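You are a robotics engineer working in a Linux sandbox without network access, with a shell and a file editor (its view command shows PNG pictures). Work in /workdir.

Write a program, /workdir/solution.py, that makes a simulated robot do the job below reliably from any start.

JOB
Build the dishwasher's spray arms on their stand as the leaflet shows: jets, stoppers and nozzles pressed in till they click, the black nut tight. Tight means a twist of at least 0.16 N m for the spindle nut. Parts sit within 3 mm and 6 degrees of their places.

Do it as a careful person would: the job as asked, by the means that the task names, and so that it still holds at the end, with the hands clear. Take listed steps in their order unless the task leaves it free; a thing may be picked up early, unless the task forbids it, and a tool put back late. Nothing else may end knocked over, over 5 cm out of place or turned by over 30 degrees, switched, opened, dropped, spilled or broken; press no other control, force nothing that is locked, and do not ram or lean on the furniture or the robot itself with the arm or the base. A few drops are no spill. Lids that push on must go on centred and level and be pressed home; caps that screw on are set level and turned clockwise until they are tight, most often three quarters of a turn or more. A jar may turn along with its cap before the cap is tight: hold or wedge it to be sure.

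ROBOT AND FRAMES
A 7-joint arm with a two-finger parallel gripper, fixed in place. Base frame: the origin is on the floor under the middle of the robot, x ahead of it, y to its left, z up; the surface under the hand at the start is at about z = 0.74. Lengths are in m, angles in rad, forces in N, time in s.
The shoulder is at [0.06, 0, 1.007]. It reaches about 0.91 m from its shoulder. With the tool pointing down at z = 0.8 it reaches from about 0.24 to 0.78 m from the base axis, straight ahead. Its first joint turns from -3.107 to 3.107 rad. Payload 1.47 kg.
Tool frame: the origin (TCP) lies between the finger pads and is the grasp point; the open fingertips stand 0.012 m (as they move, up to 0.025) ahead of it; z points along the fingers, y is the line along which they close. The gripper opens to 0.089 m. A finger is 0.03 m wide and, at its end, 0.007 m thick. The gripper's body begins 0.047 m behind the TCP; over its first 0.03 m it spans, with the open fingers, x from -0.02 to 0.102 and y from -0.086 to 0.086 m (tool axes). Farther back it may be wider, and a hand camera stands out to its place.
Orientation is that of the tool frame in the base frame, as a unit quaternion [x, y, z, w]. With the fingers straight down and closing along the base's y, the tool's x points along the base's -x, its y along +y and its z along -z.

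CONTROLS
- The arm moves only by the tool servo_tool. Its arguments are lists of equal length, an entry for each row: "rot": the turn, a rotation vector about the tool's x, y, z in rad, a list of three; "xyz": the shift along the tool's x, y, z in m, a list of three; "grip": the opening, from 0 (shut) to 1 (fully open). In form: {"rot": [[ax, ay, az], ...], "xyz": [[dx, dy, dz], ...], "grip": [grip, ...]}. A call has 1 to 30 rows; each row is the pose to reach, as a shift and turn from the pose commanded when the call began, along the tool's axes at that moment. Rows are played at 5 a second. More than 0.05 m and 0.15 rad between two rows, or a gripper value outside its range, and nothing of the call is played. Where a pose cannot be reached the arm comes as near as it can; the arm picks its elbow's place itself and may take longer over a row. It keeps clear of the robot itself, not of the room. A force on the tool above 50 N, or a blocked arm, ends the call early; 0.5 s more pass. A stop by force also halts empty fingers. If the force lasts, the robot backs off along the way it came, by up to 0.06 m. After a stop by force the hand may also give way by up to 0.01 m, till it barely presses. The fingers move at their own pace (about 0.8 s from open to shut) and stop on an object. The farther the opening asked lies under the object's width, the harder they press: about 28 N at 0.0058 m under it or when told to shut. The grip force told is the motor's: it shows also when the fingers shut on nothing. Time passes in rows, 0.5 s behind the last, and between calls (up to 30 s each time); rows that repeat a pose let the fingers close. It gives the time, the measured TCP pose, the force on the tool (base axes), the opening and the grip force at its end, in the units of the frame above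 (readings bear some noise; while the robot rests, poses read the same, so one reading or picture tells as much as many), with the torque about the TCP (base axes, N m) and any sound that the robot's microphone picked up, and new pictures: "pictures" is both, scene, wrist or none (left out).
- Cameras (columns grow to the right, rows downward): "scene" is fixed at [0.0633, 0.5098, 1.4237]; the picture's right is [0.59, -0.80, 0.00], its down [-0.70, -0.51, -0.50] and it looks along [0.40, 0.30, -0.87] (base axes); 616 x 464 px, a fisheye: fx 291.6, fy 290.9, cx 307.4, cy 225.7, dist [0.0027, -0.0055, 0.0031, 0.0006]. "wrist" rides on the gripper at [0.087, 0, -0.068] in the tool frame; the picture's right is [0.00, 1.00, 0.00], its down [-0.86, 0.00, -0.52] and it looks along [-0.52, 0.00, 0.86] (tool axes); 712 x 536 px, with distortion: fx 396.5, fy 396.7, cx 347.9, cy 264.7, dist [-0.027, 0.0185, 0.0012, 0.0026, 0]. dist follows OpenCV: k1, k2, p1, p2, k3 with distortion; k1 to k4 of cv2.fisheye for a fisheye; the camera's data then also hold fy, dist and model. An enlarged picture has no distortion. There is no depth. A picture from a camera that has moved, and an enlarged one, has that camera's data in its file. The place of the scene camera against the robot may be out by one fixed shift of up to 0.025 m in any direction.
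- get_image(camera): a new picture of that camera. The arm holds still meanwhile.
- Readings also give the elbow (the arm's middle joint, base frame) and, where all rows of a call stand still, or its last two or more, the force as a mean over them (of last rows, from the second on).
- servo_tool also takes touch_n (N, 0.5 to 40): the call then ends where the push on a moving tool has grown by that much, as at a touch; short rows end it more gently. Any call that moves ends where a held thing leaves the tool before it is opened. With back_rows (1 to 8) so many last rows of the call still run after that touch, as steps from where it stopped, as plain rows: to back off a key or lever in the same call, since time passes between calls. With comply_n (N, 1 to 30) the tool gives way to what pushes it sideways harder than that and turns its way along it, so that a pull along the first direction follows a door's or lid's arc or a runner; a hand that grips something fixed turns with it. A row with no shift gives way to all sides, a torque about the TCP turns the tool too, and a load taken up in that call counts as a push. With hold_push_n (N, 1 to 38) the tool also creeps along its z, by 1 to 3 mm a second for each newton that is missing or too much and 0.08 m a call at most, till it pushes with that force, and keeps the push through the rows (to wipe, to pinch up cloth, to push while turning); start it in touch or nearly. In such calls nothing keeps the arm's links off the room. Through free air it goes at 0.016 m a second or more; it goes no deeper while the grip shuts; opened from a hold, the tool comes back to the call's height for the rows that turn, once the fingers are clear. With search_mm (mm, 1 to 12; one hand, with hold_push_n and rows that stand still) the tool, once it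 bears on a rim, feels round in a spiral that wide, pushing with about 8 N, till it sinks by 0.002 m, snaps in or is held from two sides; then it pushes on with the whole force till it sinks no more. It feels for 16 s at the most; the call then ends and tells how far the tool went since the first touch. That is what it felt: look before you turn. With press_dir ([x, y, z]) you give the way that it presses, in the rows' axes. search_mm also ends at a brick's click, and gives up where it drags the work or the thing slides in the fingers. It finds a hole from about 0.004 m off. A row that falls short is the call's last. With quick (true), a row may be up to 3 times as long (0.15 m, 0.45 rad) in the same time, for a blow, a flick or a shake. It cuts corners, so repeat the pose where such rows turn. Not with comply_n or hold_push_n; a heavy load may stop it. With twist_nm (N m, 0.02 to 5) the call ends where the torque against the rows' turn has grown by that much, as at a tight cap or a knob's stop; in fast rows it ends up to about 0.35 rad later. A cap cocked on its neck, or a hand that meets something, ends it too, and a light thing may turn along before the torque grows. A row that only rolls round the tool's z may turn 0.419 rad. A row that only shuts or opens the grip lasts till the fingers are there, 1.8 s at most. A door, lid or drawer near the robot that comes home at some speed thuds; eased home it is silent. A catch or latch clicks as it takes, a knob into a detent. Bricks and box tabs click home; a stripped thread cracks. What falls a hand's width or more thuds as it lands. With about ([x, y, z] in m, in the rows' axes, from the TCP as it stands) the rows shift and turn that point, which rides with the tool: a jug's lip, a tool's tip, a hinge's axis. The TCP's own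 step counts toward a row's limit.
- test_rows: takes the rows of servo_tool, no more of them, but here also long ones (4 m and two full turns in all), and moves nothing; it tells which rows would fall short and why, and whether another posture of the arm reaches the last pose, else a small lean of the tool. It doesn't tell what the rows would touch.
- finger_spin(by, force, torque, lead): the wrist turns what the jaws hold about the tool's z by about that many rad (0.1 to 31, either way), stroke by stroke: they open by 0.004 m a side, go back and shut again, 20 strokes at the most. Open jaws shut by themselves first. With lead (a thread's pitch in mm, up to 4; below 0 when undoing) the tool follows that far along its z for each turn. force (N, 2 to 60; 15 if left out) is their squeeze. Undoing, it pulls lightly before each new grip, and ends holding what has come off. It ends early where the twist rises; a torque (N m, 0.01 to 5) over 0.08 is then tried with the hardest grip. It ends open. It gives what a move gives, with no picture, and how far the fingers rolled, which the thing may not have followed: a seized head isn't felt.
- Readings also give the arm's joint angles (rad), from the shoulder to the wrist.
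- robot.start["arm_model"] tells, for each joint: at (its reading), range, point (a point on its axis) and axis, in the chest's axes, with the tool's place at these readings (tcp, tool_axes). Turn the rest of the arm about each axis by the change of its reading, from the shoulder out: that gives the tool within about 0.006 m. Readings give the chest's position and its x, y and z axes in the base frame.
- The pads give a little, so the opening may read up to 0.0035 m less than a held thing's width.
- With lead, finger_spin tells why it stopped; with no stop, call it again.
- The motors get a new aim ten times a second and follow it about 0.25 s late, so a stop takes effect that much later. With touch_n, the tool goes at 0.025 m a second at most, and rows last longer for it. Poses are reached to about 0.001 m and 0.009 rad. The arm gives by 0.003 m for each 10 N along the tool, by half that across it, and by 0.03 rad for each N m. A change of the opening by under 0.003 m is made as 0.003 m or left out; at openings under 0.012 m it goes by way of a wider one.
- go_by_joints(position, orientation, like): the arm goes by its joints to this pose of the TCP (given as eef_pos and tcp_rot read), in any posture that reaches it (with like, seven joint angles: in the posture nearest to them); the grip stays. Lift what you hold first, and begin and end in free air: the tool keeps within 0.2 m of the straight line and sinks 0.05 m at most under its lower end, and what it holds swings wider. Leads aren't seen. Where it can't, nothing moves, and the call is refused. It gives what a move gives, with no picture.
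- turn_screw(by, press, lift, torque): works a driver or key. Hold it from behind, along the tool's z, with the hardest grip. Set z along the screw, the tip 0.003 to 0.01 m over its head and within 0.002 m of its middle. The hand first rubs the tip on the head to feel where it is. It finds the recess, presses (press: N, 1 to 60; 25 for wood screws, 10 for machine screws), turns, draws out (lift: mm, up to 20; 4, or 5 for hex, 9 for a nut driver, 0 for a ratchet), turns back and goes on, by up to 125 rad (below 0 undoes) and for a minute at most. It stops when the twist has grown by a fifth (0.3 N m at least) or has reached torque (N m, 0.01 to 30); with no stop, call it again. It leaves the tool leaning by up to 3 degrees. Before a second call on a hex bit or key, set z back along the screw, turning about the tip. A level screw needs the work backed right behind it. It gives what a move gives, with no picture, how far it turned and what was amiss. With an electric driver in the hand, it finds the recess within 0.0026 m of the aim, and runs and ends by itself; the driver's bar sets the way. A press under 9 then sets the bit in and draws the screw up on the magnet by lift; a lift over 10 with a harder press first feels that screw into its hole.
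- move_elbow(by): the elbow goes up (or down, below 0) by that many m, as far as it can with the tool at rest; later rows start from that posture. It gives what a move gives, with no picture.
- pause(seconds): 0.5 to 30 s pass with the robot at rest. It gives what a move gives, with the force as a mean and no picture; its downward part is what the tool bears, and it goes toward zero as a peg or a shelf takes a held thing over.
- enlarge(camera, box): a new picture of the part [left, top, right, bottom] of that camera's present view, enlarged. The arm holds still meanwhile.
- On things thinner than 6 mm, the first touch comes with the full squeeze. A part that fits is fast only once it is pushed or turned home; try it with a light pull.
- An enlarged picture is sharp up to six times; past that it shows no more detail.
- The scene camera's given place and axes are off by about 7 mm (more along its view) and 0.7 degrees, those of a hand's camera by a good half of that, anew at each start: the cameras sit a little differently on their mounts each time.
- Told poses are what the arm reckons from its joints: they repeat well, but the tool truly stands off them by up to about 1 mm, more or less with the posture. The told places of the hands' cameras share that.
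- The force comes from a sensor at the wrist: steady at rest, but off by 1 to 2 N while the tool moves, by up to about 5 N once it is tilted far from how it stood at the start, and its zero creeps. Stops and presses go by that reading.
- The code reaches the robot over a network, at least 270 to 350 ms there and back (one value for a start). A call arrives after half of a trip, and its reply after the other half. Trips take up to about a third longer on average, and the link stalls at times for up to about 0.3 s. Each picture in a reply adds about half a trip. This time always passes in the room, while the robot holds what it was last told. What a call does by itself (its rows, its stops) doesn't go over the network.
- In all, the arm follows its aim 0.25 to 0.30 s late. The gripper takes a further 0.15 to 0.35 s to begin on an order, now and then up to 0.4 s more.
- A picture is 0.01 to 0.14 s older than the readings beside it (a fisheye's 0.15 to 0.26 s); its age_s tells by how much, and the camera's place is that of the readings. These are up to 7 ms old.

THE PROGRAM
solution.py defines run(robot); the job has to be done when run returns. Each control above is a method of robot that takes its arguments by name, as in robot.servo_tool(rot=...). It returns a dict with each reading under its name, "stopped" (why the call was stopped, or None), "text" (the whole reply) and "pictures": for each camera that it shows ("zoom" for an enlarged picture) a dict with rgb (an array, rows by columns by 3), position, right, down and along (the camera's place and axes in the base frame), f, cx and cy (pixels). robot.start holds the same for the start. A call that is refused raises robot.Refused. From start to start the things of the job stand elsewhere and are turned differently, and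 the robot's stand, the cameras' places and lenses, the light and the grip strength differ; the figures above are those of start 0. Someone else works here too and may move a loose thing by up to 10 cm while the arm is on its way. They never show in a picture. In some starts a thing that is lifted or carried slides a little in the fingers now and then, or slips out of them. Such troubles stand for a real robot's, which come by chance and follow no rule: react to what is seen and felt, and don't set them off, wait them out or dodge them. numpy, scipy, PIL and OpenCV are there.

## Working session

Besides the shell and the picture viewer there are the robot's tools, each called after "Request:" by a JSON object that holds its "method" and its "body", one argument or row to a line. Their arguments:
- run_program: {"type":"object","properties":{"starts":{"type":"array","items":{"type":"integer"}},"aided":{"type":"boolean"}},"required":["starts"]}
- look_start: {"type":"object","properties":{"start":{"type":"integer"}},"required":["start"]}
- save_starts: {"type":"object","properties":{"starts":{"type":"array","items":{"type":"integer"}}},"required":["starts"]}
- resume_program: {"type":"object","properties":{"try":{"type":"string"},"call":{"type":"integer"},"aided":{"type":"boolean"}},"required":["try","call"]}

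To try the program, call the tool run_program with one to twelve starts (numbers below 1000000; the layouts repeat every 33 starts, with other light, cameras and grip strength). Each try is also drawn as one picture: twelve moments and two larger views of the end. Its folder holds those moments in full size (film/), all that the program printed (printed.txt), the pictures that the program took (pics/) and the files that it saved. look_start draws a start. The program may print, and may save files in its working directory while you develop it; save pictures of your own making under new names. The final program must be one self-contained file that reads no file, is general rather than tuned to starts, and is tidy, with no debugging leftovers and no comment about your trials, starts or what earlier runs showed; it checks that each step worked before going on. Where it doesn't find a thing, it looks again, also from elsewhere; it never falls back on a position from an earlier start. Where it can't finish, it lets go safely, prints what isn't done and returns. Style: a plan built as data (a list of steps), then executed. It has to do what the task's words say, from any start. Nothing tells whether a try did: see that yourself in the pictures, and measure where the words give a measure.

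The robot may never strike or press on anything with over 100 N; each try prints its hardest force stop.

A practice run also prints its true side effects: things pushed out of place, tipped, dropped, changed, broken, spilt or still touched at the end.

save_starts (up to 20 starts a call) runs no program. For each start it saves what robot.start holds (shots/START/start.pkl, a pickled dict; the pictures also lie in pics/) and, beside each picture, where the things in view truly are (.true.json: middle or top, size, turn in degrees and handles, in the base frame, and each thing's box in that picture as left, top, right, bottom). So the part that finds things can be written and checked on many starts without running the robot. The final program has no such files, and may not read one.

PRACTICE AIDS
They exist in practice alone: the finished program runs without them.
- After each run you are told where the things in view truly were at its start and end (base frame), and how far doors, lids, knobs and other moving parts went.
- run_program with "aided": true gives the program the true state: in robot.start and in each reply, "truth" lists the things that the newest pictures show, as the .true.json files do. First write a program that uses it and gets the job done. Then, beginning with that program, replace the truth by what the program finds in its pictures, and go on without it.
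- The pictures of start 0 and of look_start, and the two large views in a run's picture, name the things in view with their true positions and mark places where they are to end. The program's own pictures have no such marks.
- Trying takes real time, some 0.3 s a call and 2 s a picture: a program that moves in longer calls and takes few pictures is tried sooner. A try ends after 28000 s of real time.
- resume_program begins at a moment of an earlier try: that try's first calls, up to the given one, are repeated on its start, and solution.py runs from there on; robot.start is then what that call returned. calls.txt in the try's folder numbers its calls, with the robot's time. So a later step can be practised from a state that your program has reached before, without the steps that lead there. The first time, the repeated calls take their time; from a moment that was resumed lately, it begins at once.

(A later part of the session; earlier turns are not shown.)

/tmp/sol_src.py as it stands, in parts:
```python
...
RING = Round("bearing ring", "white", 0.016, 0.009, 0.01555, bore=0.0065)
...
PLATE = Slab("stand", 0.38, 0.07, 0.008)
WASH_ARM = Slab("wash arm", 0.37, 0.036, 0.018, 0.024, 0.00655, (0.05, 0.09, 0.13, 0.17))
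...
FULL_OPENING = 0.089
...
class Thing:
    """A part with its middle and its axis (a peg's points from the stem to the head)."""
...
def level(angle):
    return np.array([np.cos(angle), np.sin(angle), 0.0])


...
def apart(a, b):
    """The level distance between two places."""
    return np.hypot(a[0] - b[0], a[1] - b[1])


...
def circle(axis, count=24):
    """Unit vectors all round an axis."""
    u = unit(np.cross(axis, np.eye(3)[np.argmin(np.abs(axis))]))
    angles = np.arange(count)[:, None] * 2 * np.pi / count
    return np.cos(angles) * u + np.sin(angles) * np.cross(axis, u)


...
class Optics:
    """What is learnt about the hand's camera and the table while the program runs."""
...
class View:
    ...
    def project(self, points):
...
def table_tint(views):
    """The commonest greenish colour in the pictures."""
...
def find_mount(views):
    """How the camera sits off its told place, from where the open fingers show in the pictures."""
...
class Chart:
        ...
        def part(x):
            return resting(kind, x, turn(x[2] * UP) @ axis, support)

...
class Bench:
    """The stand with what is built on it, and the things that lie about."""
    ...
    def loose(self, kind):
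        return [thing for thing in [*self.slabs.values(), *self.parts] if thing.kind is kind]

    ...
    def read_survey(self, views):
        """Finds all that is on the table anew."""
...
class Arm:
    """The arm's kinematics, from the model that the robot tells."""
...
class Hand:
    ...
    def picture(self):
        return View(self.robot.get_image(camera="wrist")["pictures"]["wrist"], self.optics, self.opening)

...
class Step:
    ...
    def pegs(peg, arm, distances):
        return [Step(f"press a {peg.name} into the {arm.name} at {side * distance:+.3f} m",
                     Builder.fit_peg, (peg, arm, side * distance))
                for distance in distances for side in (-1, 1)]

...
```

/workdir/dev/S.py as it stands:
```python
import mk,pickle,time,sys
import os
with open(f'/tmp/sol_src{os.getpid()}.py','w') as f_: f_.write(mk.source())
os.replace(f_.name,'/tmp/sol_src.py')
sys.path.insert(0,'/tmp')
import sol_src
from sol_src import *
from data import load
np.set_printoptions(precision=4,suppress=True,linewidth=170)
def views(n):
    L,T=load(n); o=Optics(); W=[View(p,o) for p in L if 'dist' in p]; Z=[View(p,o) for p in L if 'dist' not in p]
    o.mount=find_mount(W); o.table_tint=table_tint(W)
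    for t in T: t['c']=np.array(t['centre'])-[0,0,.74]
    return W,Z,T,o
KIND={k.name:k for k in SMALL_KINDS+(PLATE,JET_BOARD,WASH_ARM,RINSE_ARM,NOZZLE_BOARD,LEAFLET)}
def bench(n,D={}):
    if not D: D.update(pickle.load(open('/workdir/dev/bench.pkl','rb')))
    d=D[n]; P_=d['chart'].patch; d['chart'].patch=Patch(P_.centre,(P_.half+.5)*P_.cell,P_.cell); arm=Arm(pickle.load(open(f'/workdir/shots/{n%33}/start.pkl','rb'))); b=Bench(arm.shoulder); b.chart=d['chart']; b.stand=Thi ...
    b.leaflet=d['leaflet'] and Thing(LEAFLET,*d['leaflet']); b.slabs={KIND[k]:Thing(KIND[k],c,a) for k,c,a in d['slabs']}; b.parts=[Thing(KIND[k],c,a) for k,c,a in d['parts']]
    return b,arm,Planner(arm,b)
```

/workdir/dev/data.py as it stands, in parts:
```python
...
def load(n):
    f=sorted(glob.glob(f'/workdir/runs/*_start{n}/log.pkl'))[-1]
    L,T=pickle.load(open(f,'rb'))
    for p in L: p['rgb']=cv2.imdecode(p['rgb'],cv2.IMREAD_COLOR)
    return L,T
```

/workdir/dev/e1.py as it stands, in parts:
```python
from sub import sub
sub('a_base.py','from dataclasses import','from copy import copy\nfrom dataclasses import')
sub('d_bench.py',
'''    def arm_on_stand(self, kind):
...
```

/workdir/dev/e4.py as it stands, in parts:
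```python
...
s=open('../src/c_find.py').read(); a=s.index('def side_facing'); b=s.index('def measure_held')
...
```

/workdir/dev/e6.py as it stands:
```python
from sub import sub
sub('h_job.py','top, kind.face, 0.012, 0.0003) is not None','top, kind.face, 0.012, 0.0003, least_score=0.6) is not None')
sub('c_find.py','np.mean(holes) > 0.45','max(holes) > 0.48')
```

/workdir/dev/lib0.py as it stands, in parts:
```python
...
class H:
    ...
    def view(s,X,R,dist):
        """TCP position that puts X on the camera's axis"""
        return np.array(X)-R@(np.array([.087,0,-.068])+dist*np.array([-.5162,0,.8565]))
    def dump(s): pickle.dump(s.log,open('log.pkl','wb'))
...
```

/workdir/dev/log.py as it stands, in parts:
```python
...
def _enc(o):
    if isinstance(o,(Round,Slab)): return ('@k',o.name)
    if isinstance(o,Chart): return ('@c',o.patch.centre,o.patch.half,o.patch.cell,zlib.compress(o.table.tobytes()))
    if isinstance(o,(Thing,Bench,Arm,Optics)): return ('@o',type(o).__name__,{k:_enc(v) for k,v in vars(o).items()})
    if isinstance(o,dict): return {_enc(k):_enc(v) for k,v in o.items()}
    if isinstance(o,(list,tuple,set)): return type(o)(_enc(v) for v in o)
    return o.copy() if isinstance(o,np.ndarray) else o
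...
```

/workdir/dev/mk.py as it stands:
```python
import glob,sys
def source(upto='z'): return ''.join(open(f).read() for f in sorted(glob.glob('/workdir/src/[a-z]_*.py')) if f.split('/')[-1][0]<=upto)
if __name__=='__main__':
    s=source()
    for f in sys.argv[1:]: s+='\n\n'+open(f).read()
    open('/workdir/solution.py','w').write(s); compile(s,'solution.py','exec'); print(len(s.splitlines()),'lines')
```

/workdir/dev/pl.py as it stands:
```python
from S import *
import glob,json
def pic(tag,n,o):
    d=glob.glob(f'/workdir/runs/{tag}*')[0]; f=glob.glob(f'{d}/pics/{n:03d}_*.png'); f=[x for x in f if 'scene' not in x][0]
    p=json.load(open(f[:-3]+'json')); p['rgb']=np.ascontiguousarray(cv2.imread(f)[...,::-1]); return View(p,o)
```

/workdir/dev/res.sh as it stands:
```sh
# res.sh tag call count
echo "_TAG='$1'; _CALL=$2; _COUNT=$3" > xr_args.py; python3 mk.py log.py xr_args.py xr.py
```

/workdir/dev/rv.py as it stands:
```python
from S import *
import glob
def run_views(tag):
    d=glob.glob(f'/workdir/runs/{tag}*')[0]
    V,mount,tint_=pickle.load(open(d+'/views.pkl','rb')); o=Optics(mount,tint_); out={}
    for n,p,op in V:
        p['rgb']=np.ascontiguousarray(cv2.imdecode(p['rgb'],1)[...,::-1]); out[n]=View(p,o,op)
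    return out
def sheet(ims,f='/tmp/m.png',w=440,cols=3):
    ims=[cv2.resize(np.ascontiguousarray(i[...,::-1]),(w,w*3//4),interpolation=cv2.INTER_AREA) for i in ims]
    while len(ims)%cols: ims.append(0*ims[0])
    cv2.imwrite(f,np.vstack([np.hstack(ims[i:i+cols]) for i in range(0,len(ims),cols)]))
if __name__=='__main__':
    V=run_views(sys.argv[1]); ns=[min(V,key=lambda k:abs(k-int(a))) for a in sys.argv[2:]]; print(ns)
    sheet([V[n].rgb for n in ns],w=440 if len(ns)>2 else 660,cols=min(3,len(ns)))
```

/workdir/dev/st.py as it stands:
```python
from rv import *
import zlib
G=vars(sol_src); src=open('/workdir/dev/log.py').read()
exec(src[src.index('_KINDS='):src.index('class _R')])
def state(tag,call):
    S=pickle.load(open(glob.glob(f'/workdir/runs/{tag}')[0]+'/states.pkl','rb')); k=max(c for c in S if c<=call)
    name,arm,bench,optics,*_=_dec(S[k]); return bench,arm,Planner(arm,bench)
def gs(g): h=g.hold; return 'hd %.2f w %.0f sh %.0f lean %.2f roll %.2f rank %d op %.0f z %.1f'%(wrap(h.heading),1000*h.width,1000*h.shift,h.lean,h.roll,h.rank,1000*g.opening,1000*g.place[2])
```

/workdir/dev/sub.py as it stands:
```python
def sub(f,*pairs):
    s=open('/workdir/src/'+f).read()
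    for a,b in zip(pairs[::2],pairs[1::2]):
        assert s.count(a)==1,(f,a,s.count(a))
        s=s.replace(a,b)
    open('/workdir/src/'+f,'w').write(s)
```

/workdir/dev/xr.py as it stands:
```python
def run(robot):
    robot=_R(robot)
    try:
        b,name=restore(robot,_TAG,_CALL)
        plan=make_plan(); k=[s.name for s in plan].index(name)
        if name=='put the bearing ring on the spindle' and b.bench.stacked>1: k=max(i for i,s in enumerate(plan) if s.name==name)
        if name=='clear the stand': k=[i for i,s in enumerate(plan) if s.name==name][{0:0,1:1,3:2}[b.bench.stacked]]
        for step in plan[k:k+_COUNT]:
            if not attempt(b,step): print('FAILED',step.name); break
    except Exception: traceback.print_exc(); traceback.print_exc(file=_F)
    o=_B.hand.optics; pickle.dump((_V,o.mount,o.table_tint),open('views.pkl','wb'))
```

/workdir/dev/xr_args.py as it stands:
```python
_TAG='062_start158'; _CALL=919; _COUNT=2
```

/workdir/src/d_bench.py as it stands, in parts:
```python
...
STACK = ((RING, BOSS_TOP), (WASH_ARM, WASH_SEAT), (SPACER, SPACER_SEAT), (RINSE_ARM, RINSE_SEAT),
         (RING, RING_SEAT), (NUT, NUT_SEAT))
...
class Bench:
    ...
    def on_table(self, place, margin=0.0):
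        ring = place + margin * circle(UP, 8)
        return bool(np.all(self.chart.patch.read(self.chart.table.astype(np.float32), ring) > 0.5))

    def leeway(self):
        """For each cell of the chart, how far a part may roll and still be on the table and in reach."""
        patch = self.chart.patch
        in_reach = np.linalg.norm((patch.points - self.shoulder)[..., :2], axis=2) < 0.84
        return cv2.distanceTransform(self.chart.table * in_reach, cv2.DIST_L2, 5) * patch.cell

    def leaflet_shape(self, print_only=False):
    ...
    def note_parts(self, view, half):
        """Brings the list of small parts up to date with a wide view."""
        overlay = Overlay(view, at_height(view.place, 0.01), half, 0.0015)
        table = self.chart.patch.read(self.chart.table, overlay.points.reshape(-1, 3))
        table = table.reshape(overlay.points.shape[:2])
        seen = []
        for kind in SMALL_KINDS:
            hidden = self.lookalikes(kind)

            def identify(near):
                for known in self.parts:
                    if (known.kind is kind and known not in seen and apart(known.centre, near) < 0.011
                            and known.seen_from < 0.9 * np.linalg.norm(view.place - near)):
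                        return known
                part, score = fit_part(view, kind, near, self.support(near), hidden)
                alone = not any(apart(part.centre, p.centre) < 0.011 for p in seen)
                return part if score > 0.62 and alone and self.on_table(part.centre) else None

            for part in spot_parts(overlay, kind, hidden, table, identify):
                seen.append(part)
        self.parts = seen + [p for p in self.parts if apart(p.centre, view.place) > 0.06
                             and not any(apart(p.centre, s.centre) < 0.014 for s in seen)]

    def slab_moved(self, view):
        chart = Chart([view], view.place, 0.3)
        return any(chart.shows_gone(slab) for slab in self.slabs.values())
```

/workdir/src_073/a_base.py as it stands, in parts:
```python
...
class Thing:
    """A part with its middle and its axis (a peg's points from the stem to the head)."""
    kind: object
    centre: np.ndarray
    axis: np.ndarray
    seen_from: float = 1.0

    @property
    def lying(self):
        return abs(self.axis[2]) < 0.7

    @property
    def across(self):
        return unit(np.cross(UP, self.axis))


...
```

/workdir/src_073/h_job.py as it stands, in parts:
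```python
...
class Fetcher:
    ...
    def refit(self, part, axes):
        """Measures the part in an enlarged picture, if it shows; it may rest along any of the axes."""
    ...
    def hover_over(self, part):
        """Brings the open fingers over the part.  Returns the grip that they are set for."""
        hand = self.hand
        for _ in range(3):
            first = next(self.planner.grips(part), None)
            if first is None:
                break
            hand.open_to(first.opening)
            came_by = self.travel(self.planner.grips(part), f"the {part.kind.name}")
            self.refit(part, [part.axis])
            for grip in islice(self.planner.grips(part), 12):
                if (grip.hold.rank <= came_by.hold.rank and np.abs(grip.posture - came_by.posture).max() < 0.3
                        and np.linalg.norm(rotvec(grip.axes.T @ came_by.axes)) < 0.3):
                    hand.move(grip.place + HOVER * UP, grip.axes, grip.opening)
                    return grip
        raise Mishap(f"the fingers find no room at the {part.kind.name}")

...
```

```bash
cd /workdir/dev; export OMP_NUM_THREADS=1; pkill -f u3.py; cat /tmp/u3_0.txt | cut -c1-260 | head; cat > u4.py <<'E'
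from pl import *
import sol_src
fp=sol_src.fit_part
def w(view,kind,near,*a):
    r=fp(view,kind,near,*a)
    if kind is RING and r[1]>.55: print(view.place,r[0].centre,r[0].lying,round(r[1],2))
    return r
sol_src.fit_part=w
for tag,first,st,stacked,ns in (('073_start1003',(3,6,8,10,13,15),(.382,.3115),2,(421,423,425,427,429,432,434,436,438,440,442,444,446,448)),('073_start1004',(3,6,9,11,14,16,19,21),(.417,.276),0,(126,128,130,133,135,151,177,179)),('073_start1004',(3,6,9,11,14,16,19,21),(.417,.276),4,(622,624,626,628,630,632,634,636,638,641,643,645,647,649))):
    o=Optics(); W=[pic(tag,n,o) for n in first]; o.table_tint=table_tint(W); o.mount=find_mount(W)
    arm=Arm(pickle.load(open(f'/workdir/shots/{int(tag[-4:])%33}/start.pkl','rb'))); b=Bench(arm.shoulder)
    b.stand=Thing(PLATE,np.array([*st,.004]),level(-np.pi/4)); b.stacked=stacked
    print(tag); b.read_survey([pic(tag,n,o) for n in ns]); print([(p.centre,p.lying) for p in b.loose(RING)])
E
python3 u4.py
```

```text
073_start1003
[0.1228 0.3965 0.4186] [-0.1849  0.6871  0.0154] True 0.64
[0.1228 0.3965 0.4186] [-0.2113  0.5999  0.0045] False 0.55
[0.1228 0.3965 0.4186] [-0.1744  0.6983  0.0154] True 0.63
[0.436  0.3601 0.4188] [0.614  0.1571 0.0045] False 0.76
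[0.6657 0.1272 0.4189] [0.6137 0.1586 0.0045] False 0.96
[0.4673 0.0422 0.4187] [0.6151 0.1594 0.0045] False 0.88
[ 0.8693 -0.0497  0.4186] [1.0682 0.1516 0.0154] True 0.68
[ 0.8693 -0.0497  0.4186] [1.0932 0.1817 0.0154] True 0.62
[ 0.8693 -0.0497  0.4186] [1.0183 0.1816 0.0154] True 0.64
[ 0.8693 -0.0497  0.4186] [1.1615 0.2789 0.0045] False 0.61
[ 0.8693 -0.0497  0.4186] [1.1396 0.1101 0.0045] False 0.56
[ 0.8693 -0.0497  0.4186] [1.069  0.1524 0.0154] True 0.76
[0.8363 0.267  0.4189] [0.6121 0.1575 0.0045] False 0.79
[0.4833 0.1963 0.4189] [0.6148 0.1586 0.0045] False 0.91
[0.3481 0.7621 0.4185] [0.3384 1.0233 0.0154] True 0.57
[0.3481 0.7621 0.4185] [0.2143 1.0549 0.0154] True 0.59
[0.3481 0.7621 0.4185] [0.3389 1.0179 0.0154] True 0.59
[0.3481 0.7621 0.4185] [0.0528 0.957  0.0154] True 0.63
[0.032  0.7996 0.4185] [0.3535 0.9286 0.0154] True 0.59
[0.032  0.7996 0.4185] [0.3559 0.9289 0.0154] True 0.6
[0.032  0.7996 0.4185] [0.376  0.9345 0.0154] True 0.65
[(array([0.6148, 0.1586, 0.0045]), np.False_), (array([1.0682, 0.1516, 0.0154]), np.True_), (array([1.0183, 0.1816, 0.0154]), np.True_)]
073_start1004
[0.152  0.3698 0.4196] [-0.1056  0.6991  0.0154] True 0.68
[0.152  0.3698 0.4196] [-0.1251  0.6761  0.0154] True 0.67
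[0.152  0.3698 0.4196] [-0.0833  0.4868  0.0154] True 0.56
[0.2363 0.5652 0.4202] [-0.1375  0.542   0.0154] True 0.59
[0.4698 0.3342 0.4202] [0.468  0.2276 0.0234] True 0.86
[0.7035 0.1031 0.42  ] [0.4626 0.0263 0.0045] False 0.8
[0.5065 0.0172 0.42  ] [0.4642 0.0268 0.0045] False 0.96
[0.5065 0.0172 0.42  ] [0.468  0.2314 0.0234] True 0.87
[0.4628 0.0299 0.26  ] [0.4641 0.0259 0.0045] False 0.96
[0.4139 0.2777 0.3003] [0.4699 0.2271 0.0234] True 0.68
[(array([0.4699, 0.2271, 0.0234]), np.True_), (array([0.4641, 0.0259, 0.0045]), np.False_)]
073_start1004
[0.1509 0.3684 0.4206] [-0.1026  0.7003  0.0154] True 0.67
[0.1509 0.3684 0.4206] [-0.1304  0.6715  0.0154] True 0.67
[0.2369 0.5664 0.4194] [-0.1337  0.5379  0.0154] True 0.59
[ 0.8597 -0.07    0.4207] [1.1119 0.1157 0.0154] True 0.66
[ 0.8597 -0.07    0.4207] [1.1411 0.1383 0.0154] True 0.66
[ 0.8597 -0.07    0.4207] [1.1563 0.0615 0.0045] False 0.58
[ 0.8597 -0.07    0.4207] [1.1116 0.1156 0.0154] True 0.73
[ 0.8597 -0.07    0.4207] [1.0502 0.1511 0.0154] True 0.62
[ 0.8597 -0.07    0.4207] [1.1958 0.0983 0.0045] False 0.6
[ 0.8597 -0.07    0.4207] [1.1566 0.0609 0.0045] False 0.61
[0.3786 0.7365 0.4199] [0.2465 1.0221 0.0045] False 0.58
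[0.3786 0.7365 0.4199] [0.2338 0.9438 0.0154] True 0.66
[0.0598 0.7707 0.4199] [0.386  0.8935 0.0154] True 0.61
[0.0598 0.7707 0.4199] [0.3958 0.8941 0.0154] True 0.58
[0.0598 0.7707 0.4199] [0.3507 1.0194 0.0045] False 0.65
[0.0598 0.7707 0.4199] [0.4146 0.8996 0.0154] True 0.68
[0.0598 0.7707 0.4199] [0.328  0.8945 0.0045] False 0.61
[0.0598 0.7707 0.4199] [0.3262 0.8949 0.0045] False 0.55
[(array([0.3507, 1.0194, 0.0045]), np.False_), (array([1.1119, 0.1157, 0.0154]), np.True_)]
```

```bash
cd /workdir/dev; export OMP_NUM_THREADS=1; python3 - <<'E'
from sub import sub
sub('d_bench.py','''        table = table.reshape(overlay.points.shape[:2])
''','''        table = table.reshape(overlay.points.shape[:2]) * self.within(overlay.points, 0.92)
''','''                return part if score > 0.62 and alone and self.on_table(part.centre) else None
''','''                margin = 0.04 * (kind is RING and part.lying)       # the table's rim looks much like one
                return part if score > 0.62 and alone and self.on_table(part.centre, margin) else None
''','''        patch = self.chart.patch
        in_reach = np.linalg.norm((patch.points - self.shoulder)[..., :2], axis=2) < 0.84
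        return cv2.distanceTransform(self.chart.table * in_reach, cv2.DIST_L2, 5) * patch.cell
''','''        patch = self.chart.patch
        return cv2.distanceTransform(self.chart.table * self.within(patch.points, 0.84), cv2.DIST_L2, 5) * patch.cell
''','''    def leeway(self):''','''    def within(self, points, reach):
        return np.linalg.norm((points - self.shoulder)[..., :2], axis=-1) < reach

    def leeway(self):''')
E
python3 u4.py | grep -v "^\[[ 0]"; sed -i 's/    V=run_views(tag); S_=\(.*\); ks=sorted(S_)/    V=run_views(tag); S_=\1; ks=sorted(S_); ks=ks if len(ks)>1 else None\n    if not ks or state(tag,ks[1])[0].stand is None: continue/' u3.py; sed -i "s/def run_views(tag):\n//" rv.py; grep -n glob rv.py; (python3 u3.py 0 > /tmp/u3_0.txt 2>&1 &) ; sleep 3; timeout 520 python3 u3.py 1 > /tmp/u3_1.txt 2>&1; cat /tmp/u3_?.txt | cut -c1-260 | head -70
```

```text
073_start1003
[(array([0.6148, 0.1586, 0.0045]), np.False_)]
073_start1004
[(array([0.4699, 0.2271, 0.0234]), np.True_), (array([0.4641, 0.0259, 0.0045]), np.False_)]
073_start1004
[]
2:import glob
4:    d=glob.glob(f'/workdir/runs/{tag}*')[0]
062_start156 survey 331 95 NEW [] GONE [('bearing ring', [442, 981, 4], ''), ('spindle nut', [461, 1000, 10], '')]
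062_start156 view 27 NEW [('bearing ring', [581, 157, 4], '')] GONE []
065_start164 view 579 NEW [('bearing ring', [131, 391, 15], 'lying')] GONE []
065_start164 view 633 NEW [('bearing ring', [131, 391, 15], 'lying')] GONE []
056_start146 survey 770 19 NEW [('bearing ring', [341, 891, 15], 'lying')] GONE [('bearing ring', [346, 1016, 4], ''), ('bearing ring', [299, 897, 4], '')]
056_start146 view 74 NEW [('bearing ring', [416, 77, 4], '')] GONE []
065_start167 view 881 NEW [('bearing ring', [365, 544, 15], 'lying')] GONE []
```

```bash
cd /workdir/dev; export OMP_NUM_THREADS=1; pgrep -af u3.py; cat /tmp/u3_?.txt | cut -c1-260; cat > u5.py <<'E'
from st import *
ims=[]
for tag,n,c in (('065_start164',579,(131,391,15)),('065_start167',881,(365,544,15)),('062_start156',27,(581,157,4)),('056_start146',74,(416,77,4))):
    v=run_views(tag)[n]; i=v.rgb.copy(); p=v.project(np.array(c)/1000).astype(int); cv2.circle(i,tuple(int(x) for x in p),35,(255,0,255),2); ims.append(i)
sheet(ims,w=600,cols=2)
E
python3 u5.py
```

```text
062_start156 survey 331 95 NEW [] GONE [('bearing ring', [442, 981, 4], ''), ('spindle nut', [461, 1000, 10], '')]
062_start156 view 27 NEW [('bearing ring', [581, 157, 4], '')] GONE []
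065_start164 view 579 NEW [('bearing ring', [131, 391, 15], 'lying')] GONE []
065_start164 view 633 NEW [('bearing ring', [131, 391, 15], 'lying')] GONE []
056_start146 survey 770 19 NEW [('bearing ring', [341, 891, 15], 'lying')] GONE [('bearing ring', [346, 1016, 4], ''), ('bearing ring', [299, 897, 4], '')]
056_start146 view 74 NEW [('bearing ring', [416, 77, 4], '')] GONE []
065_start167 view 881 NEW [('bearing ring', [365, 544, 15], 'lying')] GONE []
```

View /tmp/m.png

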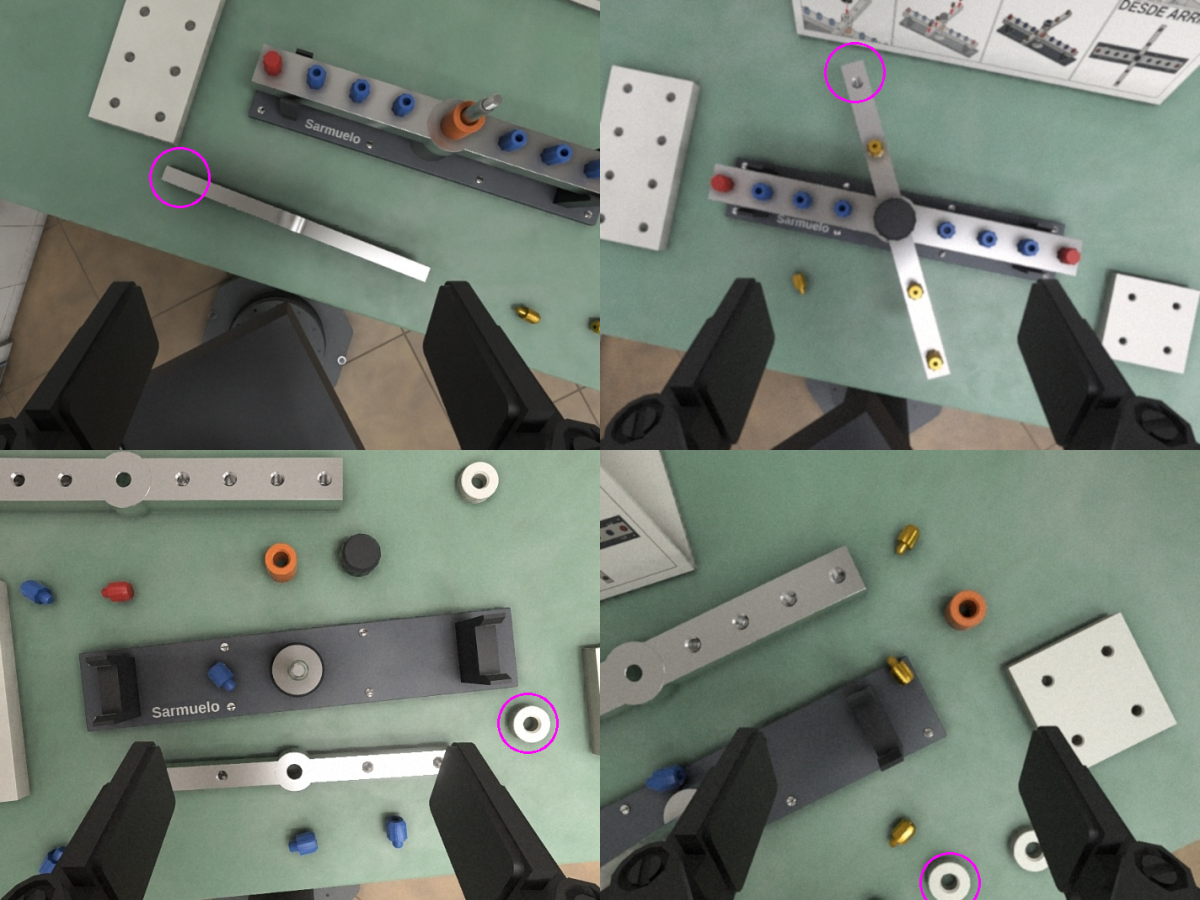

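```bash
cd /workdir/dev; export OMP_NUM_THREADS=1; cat /tmp/u3_0.txt | tail -3 | cut -c1-200; pkill -f u3.py; python3 - <<'E'
from sub import sub
sub('d_bench.py','''                             and not any(apart(p.centre, s.centre) < 0.014 for s in seen)]
''','''                             and not any(apart(p.centre, s.centre) < 0.014 for s in seen)]
        on_edge = [ring for ring in self.loose(RING) if ring.lying]
        if len(self.loose(RING)) - len(on_edge) >= sum(kind is RING for kind, _ in STACK[self.stacked:]):
            self.parts = [part for part in self.parts if part not in on_edge]       # no ring is missing
''')
E
awk '{print $1,$4}' ../runs/073_start1003/calls.txt | sed -n 335,362p | tr '\n' ';'
cat > u6.py <<'E'
from pl import *
from st import _enc
for tag,first,stp,stacked,ns,call,name in (('073_start1003',(3,6,8,10,13,15),(.382,.3115),2,(421,423,425,427,429),int(sys.argv[1]),'press a jet into the wash arm at +0.130 m'),('073_start1004',(3,6,9,11,14,16,19,21),(.417,.276),0,(126,128,130,133,135),97,'put the bearing ring on the spindle')):
    o=Optics(); W=[pic(tag,n,o) for n in first]; o.table_tint=table_tint(W); o.mount=find_mount(W)
    arm=Arm(pickle.load(open(f'/workdir/shots/{int(tag[-4:])%33}/start.pkl','rb'))); b=Bench(arm.shoulder)
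    b.stand=Thing(PLATE,np.array([*stp,.004]),level(-np.pi/4)); b.stacked=stacked
    if stacked:
        for d in (.05,-.05,.09,-.09,-.13): b.pegs[WASH_ARM,d]=True
    b.read_survey([pic(tag,n,o) for n in ns]); lens={k:v for k,v in W[0].picture.items() if k!='rgb'}
    pickle.dump({call:_enc((name,arm,b,o,FULL_OPENING,lens,W[0].rgb.shape))},open(f'/workdir/runs/{tag}/states.pkl','wb'))
E
```

```text
062_start156 view 27 NEW [('bearing ring', [581, 157, 4], '')] GONE []
065_start164 view 579 NEW [('bearing ring', [131, 391, 15], 'lying')] GONE []
065_start164 view 633 NEW [('bearing ring', [131, 391, 15], 'lying')] GONE []
335 go_by_joints;336 servo_tool;337 get_image;338 enlarge;339 servo_tool;340 go_by_joints;341 enlarge;342 servo_tool;343 servo_tool;344 servo_tool;345 servo_tool;346 servo_tool;347 servo_tool;348 servo_tool;349 servo_tool;350 go_by_joints;351 servo_tool;352 servo_tool;353 servo_tool;354 enlarge;355 servo_tool;356 enlarge;357 servo_tool;358 servo_tool;359 servo_tool;360 servo_tool;361 servo_tool;362 servo_tool;
```

```bash
cd /workdir/dev; export OMP_NUM_THREADS=1; awk '{print $1,$4}' ../runs/073_start1003/calls.txt | sed -n 362,382p | tr '\n' ';'
```

```text
362 servo_tool;363 servo_tool;364 servo_tool;365 servo_tool;366 servo_tool;367 servo_tool;368 servo_tool;369 servo_tool;370 go_by_joints;371 go_by_joints;372 servo_tool;373 get_image;374 go_by_joints;375 get_image;376 go_by_joints;377 get_image;378 go_by_joints;379 get_image;380 go_by_joints;381 get_image;382 go_by_joints;
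```

```bash
cd /workdir/dev; export OMP_NUM_THREADS=1; python3 u6.py 369; sh res.sh 073_start1003 369 1
```

```text
2511 lines
```

Request:
{"method": "resume_program", "body": {
  "try": "073_start1003",
  "call": 369
}}

```text
start 1003: the program ran to its end; ended at 758 s after 70 calls; force stops 0; side effects: none; picture: runs/074_start1003/film.png
truly, at the start (base frame, m): bearing ring middle [0.615, 0.159, 0.744], turned -63.0 degrees; wash arm middle [0.463, 0.393, 0.749], turned -44.0 degrees; spacer middle [0.535, -0.071, 0.753], turned 15.0 degrees; rinse arm middle [0.311, 0.242, 0.748], turned 126.0 degrees; bearing ring middle [0.508, 0.144, 0.744], turned 16.0 degrees; wash jet middle [0.089, 0.423, 0.749], turned -92.0 degrees; wash jet middle [0.101, 0.612, 0.749], turned 151.0 degrees; wash jet middle [0.442, 0.675, 0.748], turned -141.0 degrees; wash jet middle [0.139, 0.371, 0.748], turned -2.0 degrees; wash jet middle [0.063, 0.458, 0.748], turned -127.0 degrees; wash jet middle [0.36, 0.413, 0.748], turned 111.0 degrees; flush stopper middle [0.338, 0.589, 0.748], turned 158.0 degrees; flush stopper middle [0.247, 0.715, 0.748], turned 90.0 degrees; rinse nozzle middle [0.729, 0.2, 0.747], turned 57.0 degrees; rinse nozzle middle [0.419, 0.273, 0.755], turned 50.0 degrees; rinse nozzle middle [0.682, 0.035, 0.747], turned 132.0 degrees
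truly, at the end (base frame, m): bearing ring middle [0.615, 0.159, 0.744], turned -63.0 degrees; wash arm middle [0.381, 0.312, 0.788], turned 135.0 degrees; rinse arm middle [0.311, 0.242, 0.748], turned 126.0 degrees; wash jet middle [0.417, 0.276, 0.801], turned -88.0 degrees; wash jet middle [0.318, 0.375, 0.801], turned 166.0 degrees; wash jet middle [0.29, 0.404, 0.801], turned 173.0 degrees; wash jet middle [0.346, 0.347, 0.801], turned -82.0 degrees; wash jet middle [0.473, 0.219, 0.801], turned -20.0 degrees; wash jet middle [0.445, 0.248, 0.801], turned -115.0 degrees; flush stopper middle [0.338, 0.589, 0.748], turned 158.0 degrees; flush stopper middle [0.247, 0.715, 0.748], turned 90.0 degrees; rinse nozzle middle [0.663, 0.261, 0.747], turned -16.0 degrees; rinse nozzle middle [0.436, 0.126, 0.747], turned 83.0 degrees; spindle nut middle [0.676, 0.182, 0.75], turned 45.0 degrees; nozzle board middle [0.555, 0.06, 0.747], turned -45.0 degrees; leaflet middle [0.638, 0.477, 0.873], turned -33.0 degrees
```

```bash
cd /workdir/dev; grep -v "    mv" ../runs/074_start1003/log.txt | cut -c1-170; sh res.sh 073_start1004 97 3
```

```text
369 STEP press a jet into the wash arm at +0.130 m 301s
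375   refit jet [417.1 538.7  12. ] [ 0.3 -0.5  0. ] 0.0 [0.91]
379   refit jet [417.4 538.2  12. ] [0. 0. 0.] 0.0 []
380  grip jet [417.4 538.2  12. ] [ 0.  0. -1.] rank 2 lean -0.55 roll 0.0 shift -0.012 op 0.027 w 17.0
391   refit jet [338.8 499.3  12. ] [ 0.  -0.3  0. ] 0.0 [0.92]
394   refit jet [338.8 499.1  12. ] [ 0.9 -1.7  0. ] 0.0 [0.95]
395  grip jet [339.8 497.3  12. ] [ 0.  0. -1.] rank 1 lean -0.57 roll 0.0 shift 0.0 op 0.027 w 17.0
401   fixposture [-0.48  0.04  0.51  0.04 -0.28 -0.14  0.18] [-0.5 -0.   0.1]
407  put jet [340.  500.    8.2]
411   refit jet [340.4 494.1   8.2] [ 0.1 -0.4  0. ] -0.0 [0.97]
414   refit jet [340.6 493.7   8.2] [ 0.7 -0.9  0. ] -0.02 [0.95]
415  grip jet [341.3 492.7   8.2] [-0.17  0.99  0.  ] rank 0 lean -0.14 roll 0.0 shift -0.015 op 0.027 w 17.0
424   rim 6.6 [473.9 219.6  57. ] [-1.6 -0.5  0. ]
426   rim 6.6 [472.3 219.   57. ] [-0.4  0.2  0. ]
426   held 6.6 [-1.9  0.  20.2] [ 1.2  0.1 -1.1] [0.002 0.004 0.017]
434    servo_tool snap 
2511 lines
```

Request:
{"method": "resume_program", "body": {
  "try": "073_start1004",
  "call": 97
}}

```text
start 1004: the program ran to its end; ended at 466 s after 155 calls; force stops 0; side effects: none; picture: runs/075_start1004/film.png
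truly, at the start (base frame, m): bearing ring middle [0.464, 0.026, 0.744], turned -150.0 degrees; wash arm middle [0.498, 0.357, 0.749], turned -46.0 degrees; spacer middle [0.62, 0.135, 0.753], turned -118.0 degrees; rinse arm middle [0.247, 0.255, 0.748], turned 135.0 degrees; bearing ring middle [0.398, 0.214, 0.744], turned 73.0 degrees; wash jet middle [0.079, 0.494, 0.748], turned 130.0 degrees; wash jet middle [0.429, 0.31, 0.756], turned 123.0 degrees; wash jet middle [0.322, 0.569, 0.748], turned -64.0 degrees; wash jet middle [0.132, 0.585, 0.748], turned 68.0 degrees; wash jet middle [0.102, 0.368, 0.748], turned -10.0 degrees; wash jet middle [0.081, 0.429, 0.748], turned -160.0 degrees; flush stopper middle [0.199, 0.366, 0.748], turned 126.0 degrees; flush stopper middle [0.327, 0.245, 0.748], turned -125.0 degrees; rinse nozzle middle [0.443, 0.127, 0.747], turned -25.0 degrees; rinse nozzle middle [0.441, 0.245, 0.755], turned -169.0 degrees; rinse nozzle middle [0.563, 0.168, 0.755], turned -123.0 degrees
truly, at the end (base frame, m): wash arm middle [0.417, 0.276, 0.788], turned 135.0 degrees; spacer middle [0.62, 0.135, 0.753], turned -118.0 degrees; rinse arm middle [0.247, 0.255, 0.748], turned 135.0 degrees; bearing ring middle [0.468, 0.228, 0.763], turned 88.0 degrees; wash jet middle [0.079, 0.494, 0.748], turned 130.0 degrees; wash jet middle [0.647, 0.289, 0.749], turned -62.0 degrees; wash jet middle [0.322, 0.569, 0.748], turned -64.0 degrees; wash jet middle [0.132, 0.585, 0.748], turned 68.0 degrees; wash jet middle [0.102, 0.368, 0.748], turned -10.0 degrees; wash jet middle [0.081, 0.429, 0.748], turned -160.0 degrees; flush stopper middle [0.199, 0.366, 0.748], turned 126.0 degrees; flush stopper middle [0.327, 0.245, 0.748], turned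 -125.0 degrees; rinse nozzle middle [0.443, 0.127, 0.747], turned -25.0 degrees; rinse nozzle middle [0.696, 0.119, 0.747], turned -170.0 degrees; rinse nozzle middle [0.696, -0.02, 0.747], turned 178.0 degrees; rinse nozzle middle [0.66, 0.194, 0.747], turned -13.0 degrees
clear the stand: the bearing ring isn't where it was
clear the stand: the bearing ring isn't where it was
clear the stand: the bearing ring isn't where it was
clear the stand: the bearing ring isn't where it was
```

```bash
cd /workdir/dev; export OMP_NUM_THREADS=1; grep -v "    mv" ../runs/075_start1004/log.txt | cut -c1-170 | sed -n 1,60p | grep -n "ring\|MISHAP\|STEP"
```

```text
1:97 STEP put the bearing ring on the spindle 70s
3:100   refit bearing ring [464.1  26.1   4.5] [ 0.1 -0.3  0. ] 0.0 [0.98]
5:103   refit bearing ring [464.1  25.8   4.5] [-1.1  0.5  0. ] 0.0 [0.85]
6:104  grip bearing ring [463.   26.2   4.5] [0. 0. 1.] rank 0 lean 0.0 roll 0.0 shift 0.0 op 0.042 w 32.0
11:119 STEP clear the stand 94s
16:145   refit bearing ring [467.8 228.3  23.4] [0.3 0.4 0. ] -0.04 [0.98]
17:149 MISHAP the bearing ring isn't where it was [480.  228.   97.2]
18:149   refit bearing ring [468.1 228.7  23.4] [0. 0. 0.] 0.0 [-0.23]
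19:161  survey ['jet board', 'wash arm', 'rinse arm', 'nozzle board'] True 0 {'jet': 6, 'stopper': 2, 'nozzle': 4, 'spacer': 1, 'bearing ring': 1, 'spindle nut': 1}
20:166   refit bearing ring [467.7 228.   23.4] [0.2 0.5 0. ] -0.04 [0.98]
21:170 MISHAP the bearing ring isn't where it was [481.  228.1  96.9]
22:170   refit bearing ring [467.9 228.5  23.4] [0. 0. 0.] 0.0 [-0.23]
23:182  survey ['jet board', 'wash arm', 'rinse arm', 'nozzle board'] True 0 {'jet': 6, 'stopper': 2, 'nozzle': 4, 'spacer': 1, 'bearing ring': 1, 'spindle nut': 1}
24:187   refit bearing ring [467.7 228.4  23.4] [0.1 0.2 0. ] -0.01 [0.98]
25:191 MISHAP the bearing ring isn't where it was [480.3 227.8  96.4]
26:191   refit bearing ring [467.8 228.6  23.4] [0. 0. 0.] 0.0 [-0.23]
27:203  survey ['jet board', 'wash arm', 'rinse arm', 'nozzle board'] True 0 {'jet': 6, 'stopper': 2, 'nozzle': 4, 'spacer': 1, 'bearing ring': 1, 'spindle nut': 1}
28:208   refit bearing ring [467.5 227.6  23.4] [0.4 1.  0. ] 3.1 [0.97]
29:212 MISHAP the bearing ring isn't where it was [480.7 227.7  97.2]
30:212   refit bearing ring [467.9 228.6  23.4] [0. 0. 0.] 0.0 [-0.23]
31:224  survey ['jet board', 'wash arm', 'rinse arm', 'nozzle board'] True 0 {'jet': 6, 'stopper': 2, 'nozzle': 4, 'spacer': 1, 'bearing ring': 1, 'spindle nut': 1}
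32:226 STEP put the wash arm on the spindle 212s
```

```bash
cd /workdir/dev; export OMP_NUM_THREADS=1; python3 rv.py 075_start1004 145 149
```

```text
[145, 149]
```

View /tmp/m.png

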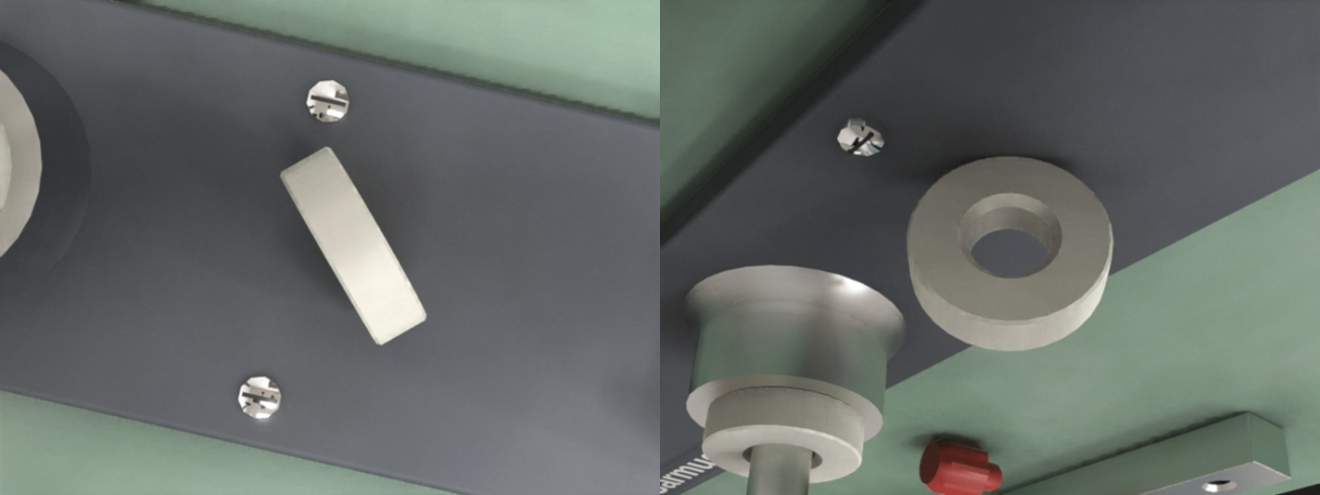

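```bash
cd /workdir/dev; export OMP_NUM_THREADS=1; python3 - <<'E'
from sub import sub
sub('a_base.py','''    @property
    def across(self):''','''    @property
    def on_edge(self):
        return self.kind is RING and self.lying

    @property
    def across(self):''')
sub('d_bench.py','''        on_edge = [ring for ring in self.loose(RING) if ring.lying]
        if len(self.loose(RING)) - len(on_edge) >= sum(kind is RING for kind, _ in STACK[self.stacked:]):
            self.parts = [part for part in self.parts if part not in on_edge]       # no ring is missing
''','''        needed = sum(kind is RING for kind, _ in STACK[self.stacked:])
        if sum(not ring.on_edge for ring in self.loose(RING)) >= needed:
            self.parts = [part for part in self.parts if not part.on_edge]      # no ring is missing
''','''                margin = 0.04 * (kind is RING and part.lying)       # the table's rim looks much like one
''','''                margin = 0.04 * part.on_edge        # the table's rim looks much like a ring on its edge
''')
sub('h_job.py','''            self.refit(part, [part.axis])
''','''            if not part.on_edge:        # from here, such a ring shows only a face in the shade
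                self.refit(part, [part.axis])
''')
E
sh res.sh 073_start1004 97 2
```

```text
2516 lines
```

Request:
{"method": "resume_program", "body": {
  "try": "073_start1004",
  "call": 97
}}

```text
start 1004: the program ran to its end; ended at 319 s after 74 calls; force stops 0; side effects: none; picture: runs/076_start1004/film.png
truly, at the start (base frame, m): bearing ring middle [0.464, 0.026, 0.744], turned -150.0 degrees; wash arm middle [0.498, 0.357, 0.749], turned -46.0 degrees; spacer middle [0.62, 0.135, 0.753], turned -118.0 degrees; rinse arm middle [0.247, 0.255, 0.748], turned 135.0 degrees; bearing ring middle [0.398, 0.214, 0.744], turned 73.0 degrees; wash jet middle [0.079, 0.494, 0.748], turned 130.0 degrees; wash jet middle [0.429, 0.31, 0.756], turned 123.0 degrees; wash jet middle [0.322, 0.569, 0.748], turned -64.0 degrees; wash jet middle [0.132, 0.585, 0.748], turned 68.0 degrees; wash jet middle [0.102, 0.368, 0.748], turned -10.0 degrees; wash jet middle [0.081, 0.429, 0.748], turned -160.0 degrees; flush stopper middle [0.199, 0.366, 0.748], turned 126.0 degrees; flush stopper middle [0.327, 0.245, 0.748], turned -125.0 degrees; rinse nozzle middle [0.443, 0.127, 0.747], turned -25.0 degrees; rinse nozzle middle [0.441, 0.245, 0.755], turned -169.0 degrees; rinse nozzle middle [0.563, 0.168, 0.755], turned -123.0 degrees
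truly, at the end (base frame, m): bearing ring middle [0.417, 0.276, 0.774], turned -120.0 degrees; wash arm middle [0.498, 0.357, 0.749], turned -46.0 degrees; spacer middle [0.62, 0.135, 0.753], turned -118.0 degrees; rinse arm middle [0.247, 0.255, 0.748], turned 135.0 degrees; bearing ring middle [0.501, 0.082, 0.744], turned 150.0 degrees; wash jet middle [0.079, 0.494, 0.748], turned 130.0 degrees; wash jet middle [0.617, 0.324, 0.749], turned 135.0 degrees; wash jet middle [0.322, 0.569, 0.748], turned -64.0 degrees; wash jet middle [0.132, 0.585, 0.748], turned 68.0 degrees; wash jet middle [0.102, 0.368, 0.748], turned -10.0 degrees; wash jet middle [0.081, 0.429, 0.748], turned -160.0 degrees; flush stopper middle [0.199, 0.366, 0.748], turned 126.0 degrees; flush stopper middle [0.327, 0.245, 0.748], turned -125.0 degrees; rinse nozzle middle [0.443, 0.127, 0.747], turned -25.0 degrees; rinse nozzle middle [0.696, 0.119, 0.747], turned -170.0 degrees; rinse nozzle middle [0.696, -0.02, 0.747], turned 178.0 degrees
```

```bash
cd /workdir/runs; for r in 062_start156 056_start148 044_start88 048_start109; do echo == $r; cut -c1-110 $r/printed.txt | uniq | head -8; done; python3 - <<'E'
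import cv2,numpy as np
ims=[cv2.imread(f'{r}/film.png')[600:,54:586] for r in ('062_start156','056_start148','044_start88','048_start109')]
cv2.imwrite('/tmp/m.png',np.vstack([np.hstack(ims[:2]),np.hstack(ims[2:])]))
E
```

```text
== 062_start156
press a jet into the wash arm at -0.090 m: the part slipped out of the fingers
press a jet into the wash arm at +0.130 m: no jet is to be seen
Not done: press a jet into the wash arm at +0.130 m; press a stopper into the wash arm at -0.170 m; press a st
== 056_start148
clear the stand: the part slipped out of the fingers
put the bearing ring on the spindle: the fingers missed the bearing ring
press a stopper into the wash arm at +0.170 m: the part slipped out of the fingers
press a nozzle into the rinse arm at +0.062 m: the part slipped out of the fingers
press a nozzle into the rinse arm at +0.122 m: no nozzle is to be seen
Not done: press a nozzle into the rinse arm at +0.122 m; leave the rinse arm crosswise
== 044_start88
press a jet into the wash arm at +0.130 m: the part slipped out of the fingers
press a jet into the wash arm at +0.130 m: no jet is to be seen
Not done: press a jet into the wash arm at +0.130 m; press a stopper into the wash arm at -0.170 m; press a st
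== 048_start109
put the bearing ring on the spindle: the fingers missed the bearing ring
press a jet into the wash arm at -0.050 m: the part slipped out of the fingers
press a nozzle into the rinse arm at -0.122 m: the part slipped out of the fingers
press a nozzle into the rinse arm at +0.122 m: the fingers find no room at the nozzle
Not done: press a nozzle into the rinse arm at +0.122 m; leave the rinse arm crosswise
```

View /tmp/m.png

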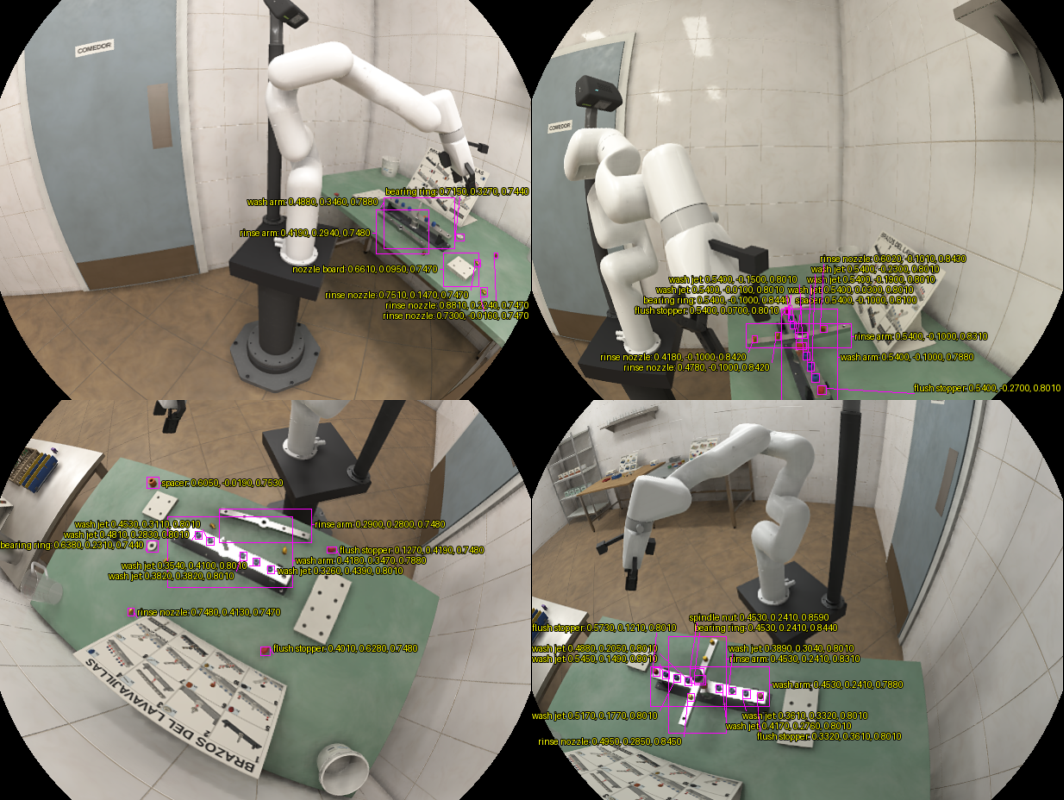

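```bash
cd /workdir/dev; python3 mk.py; awk 'length>120' /workdir/solution.py; cp /workdir/solution.py final_b.py; rm -rf ../src_077; cp -r ../src ../src_077
```

```text
2383 lines
```

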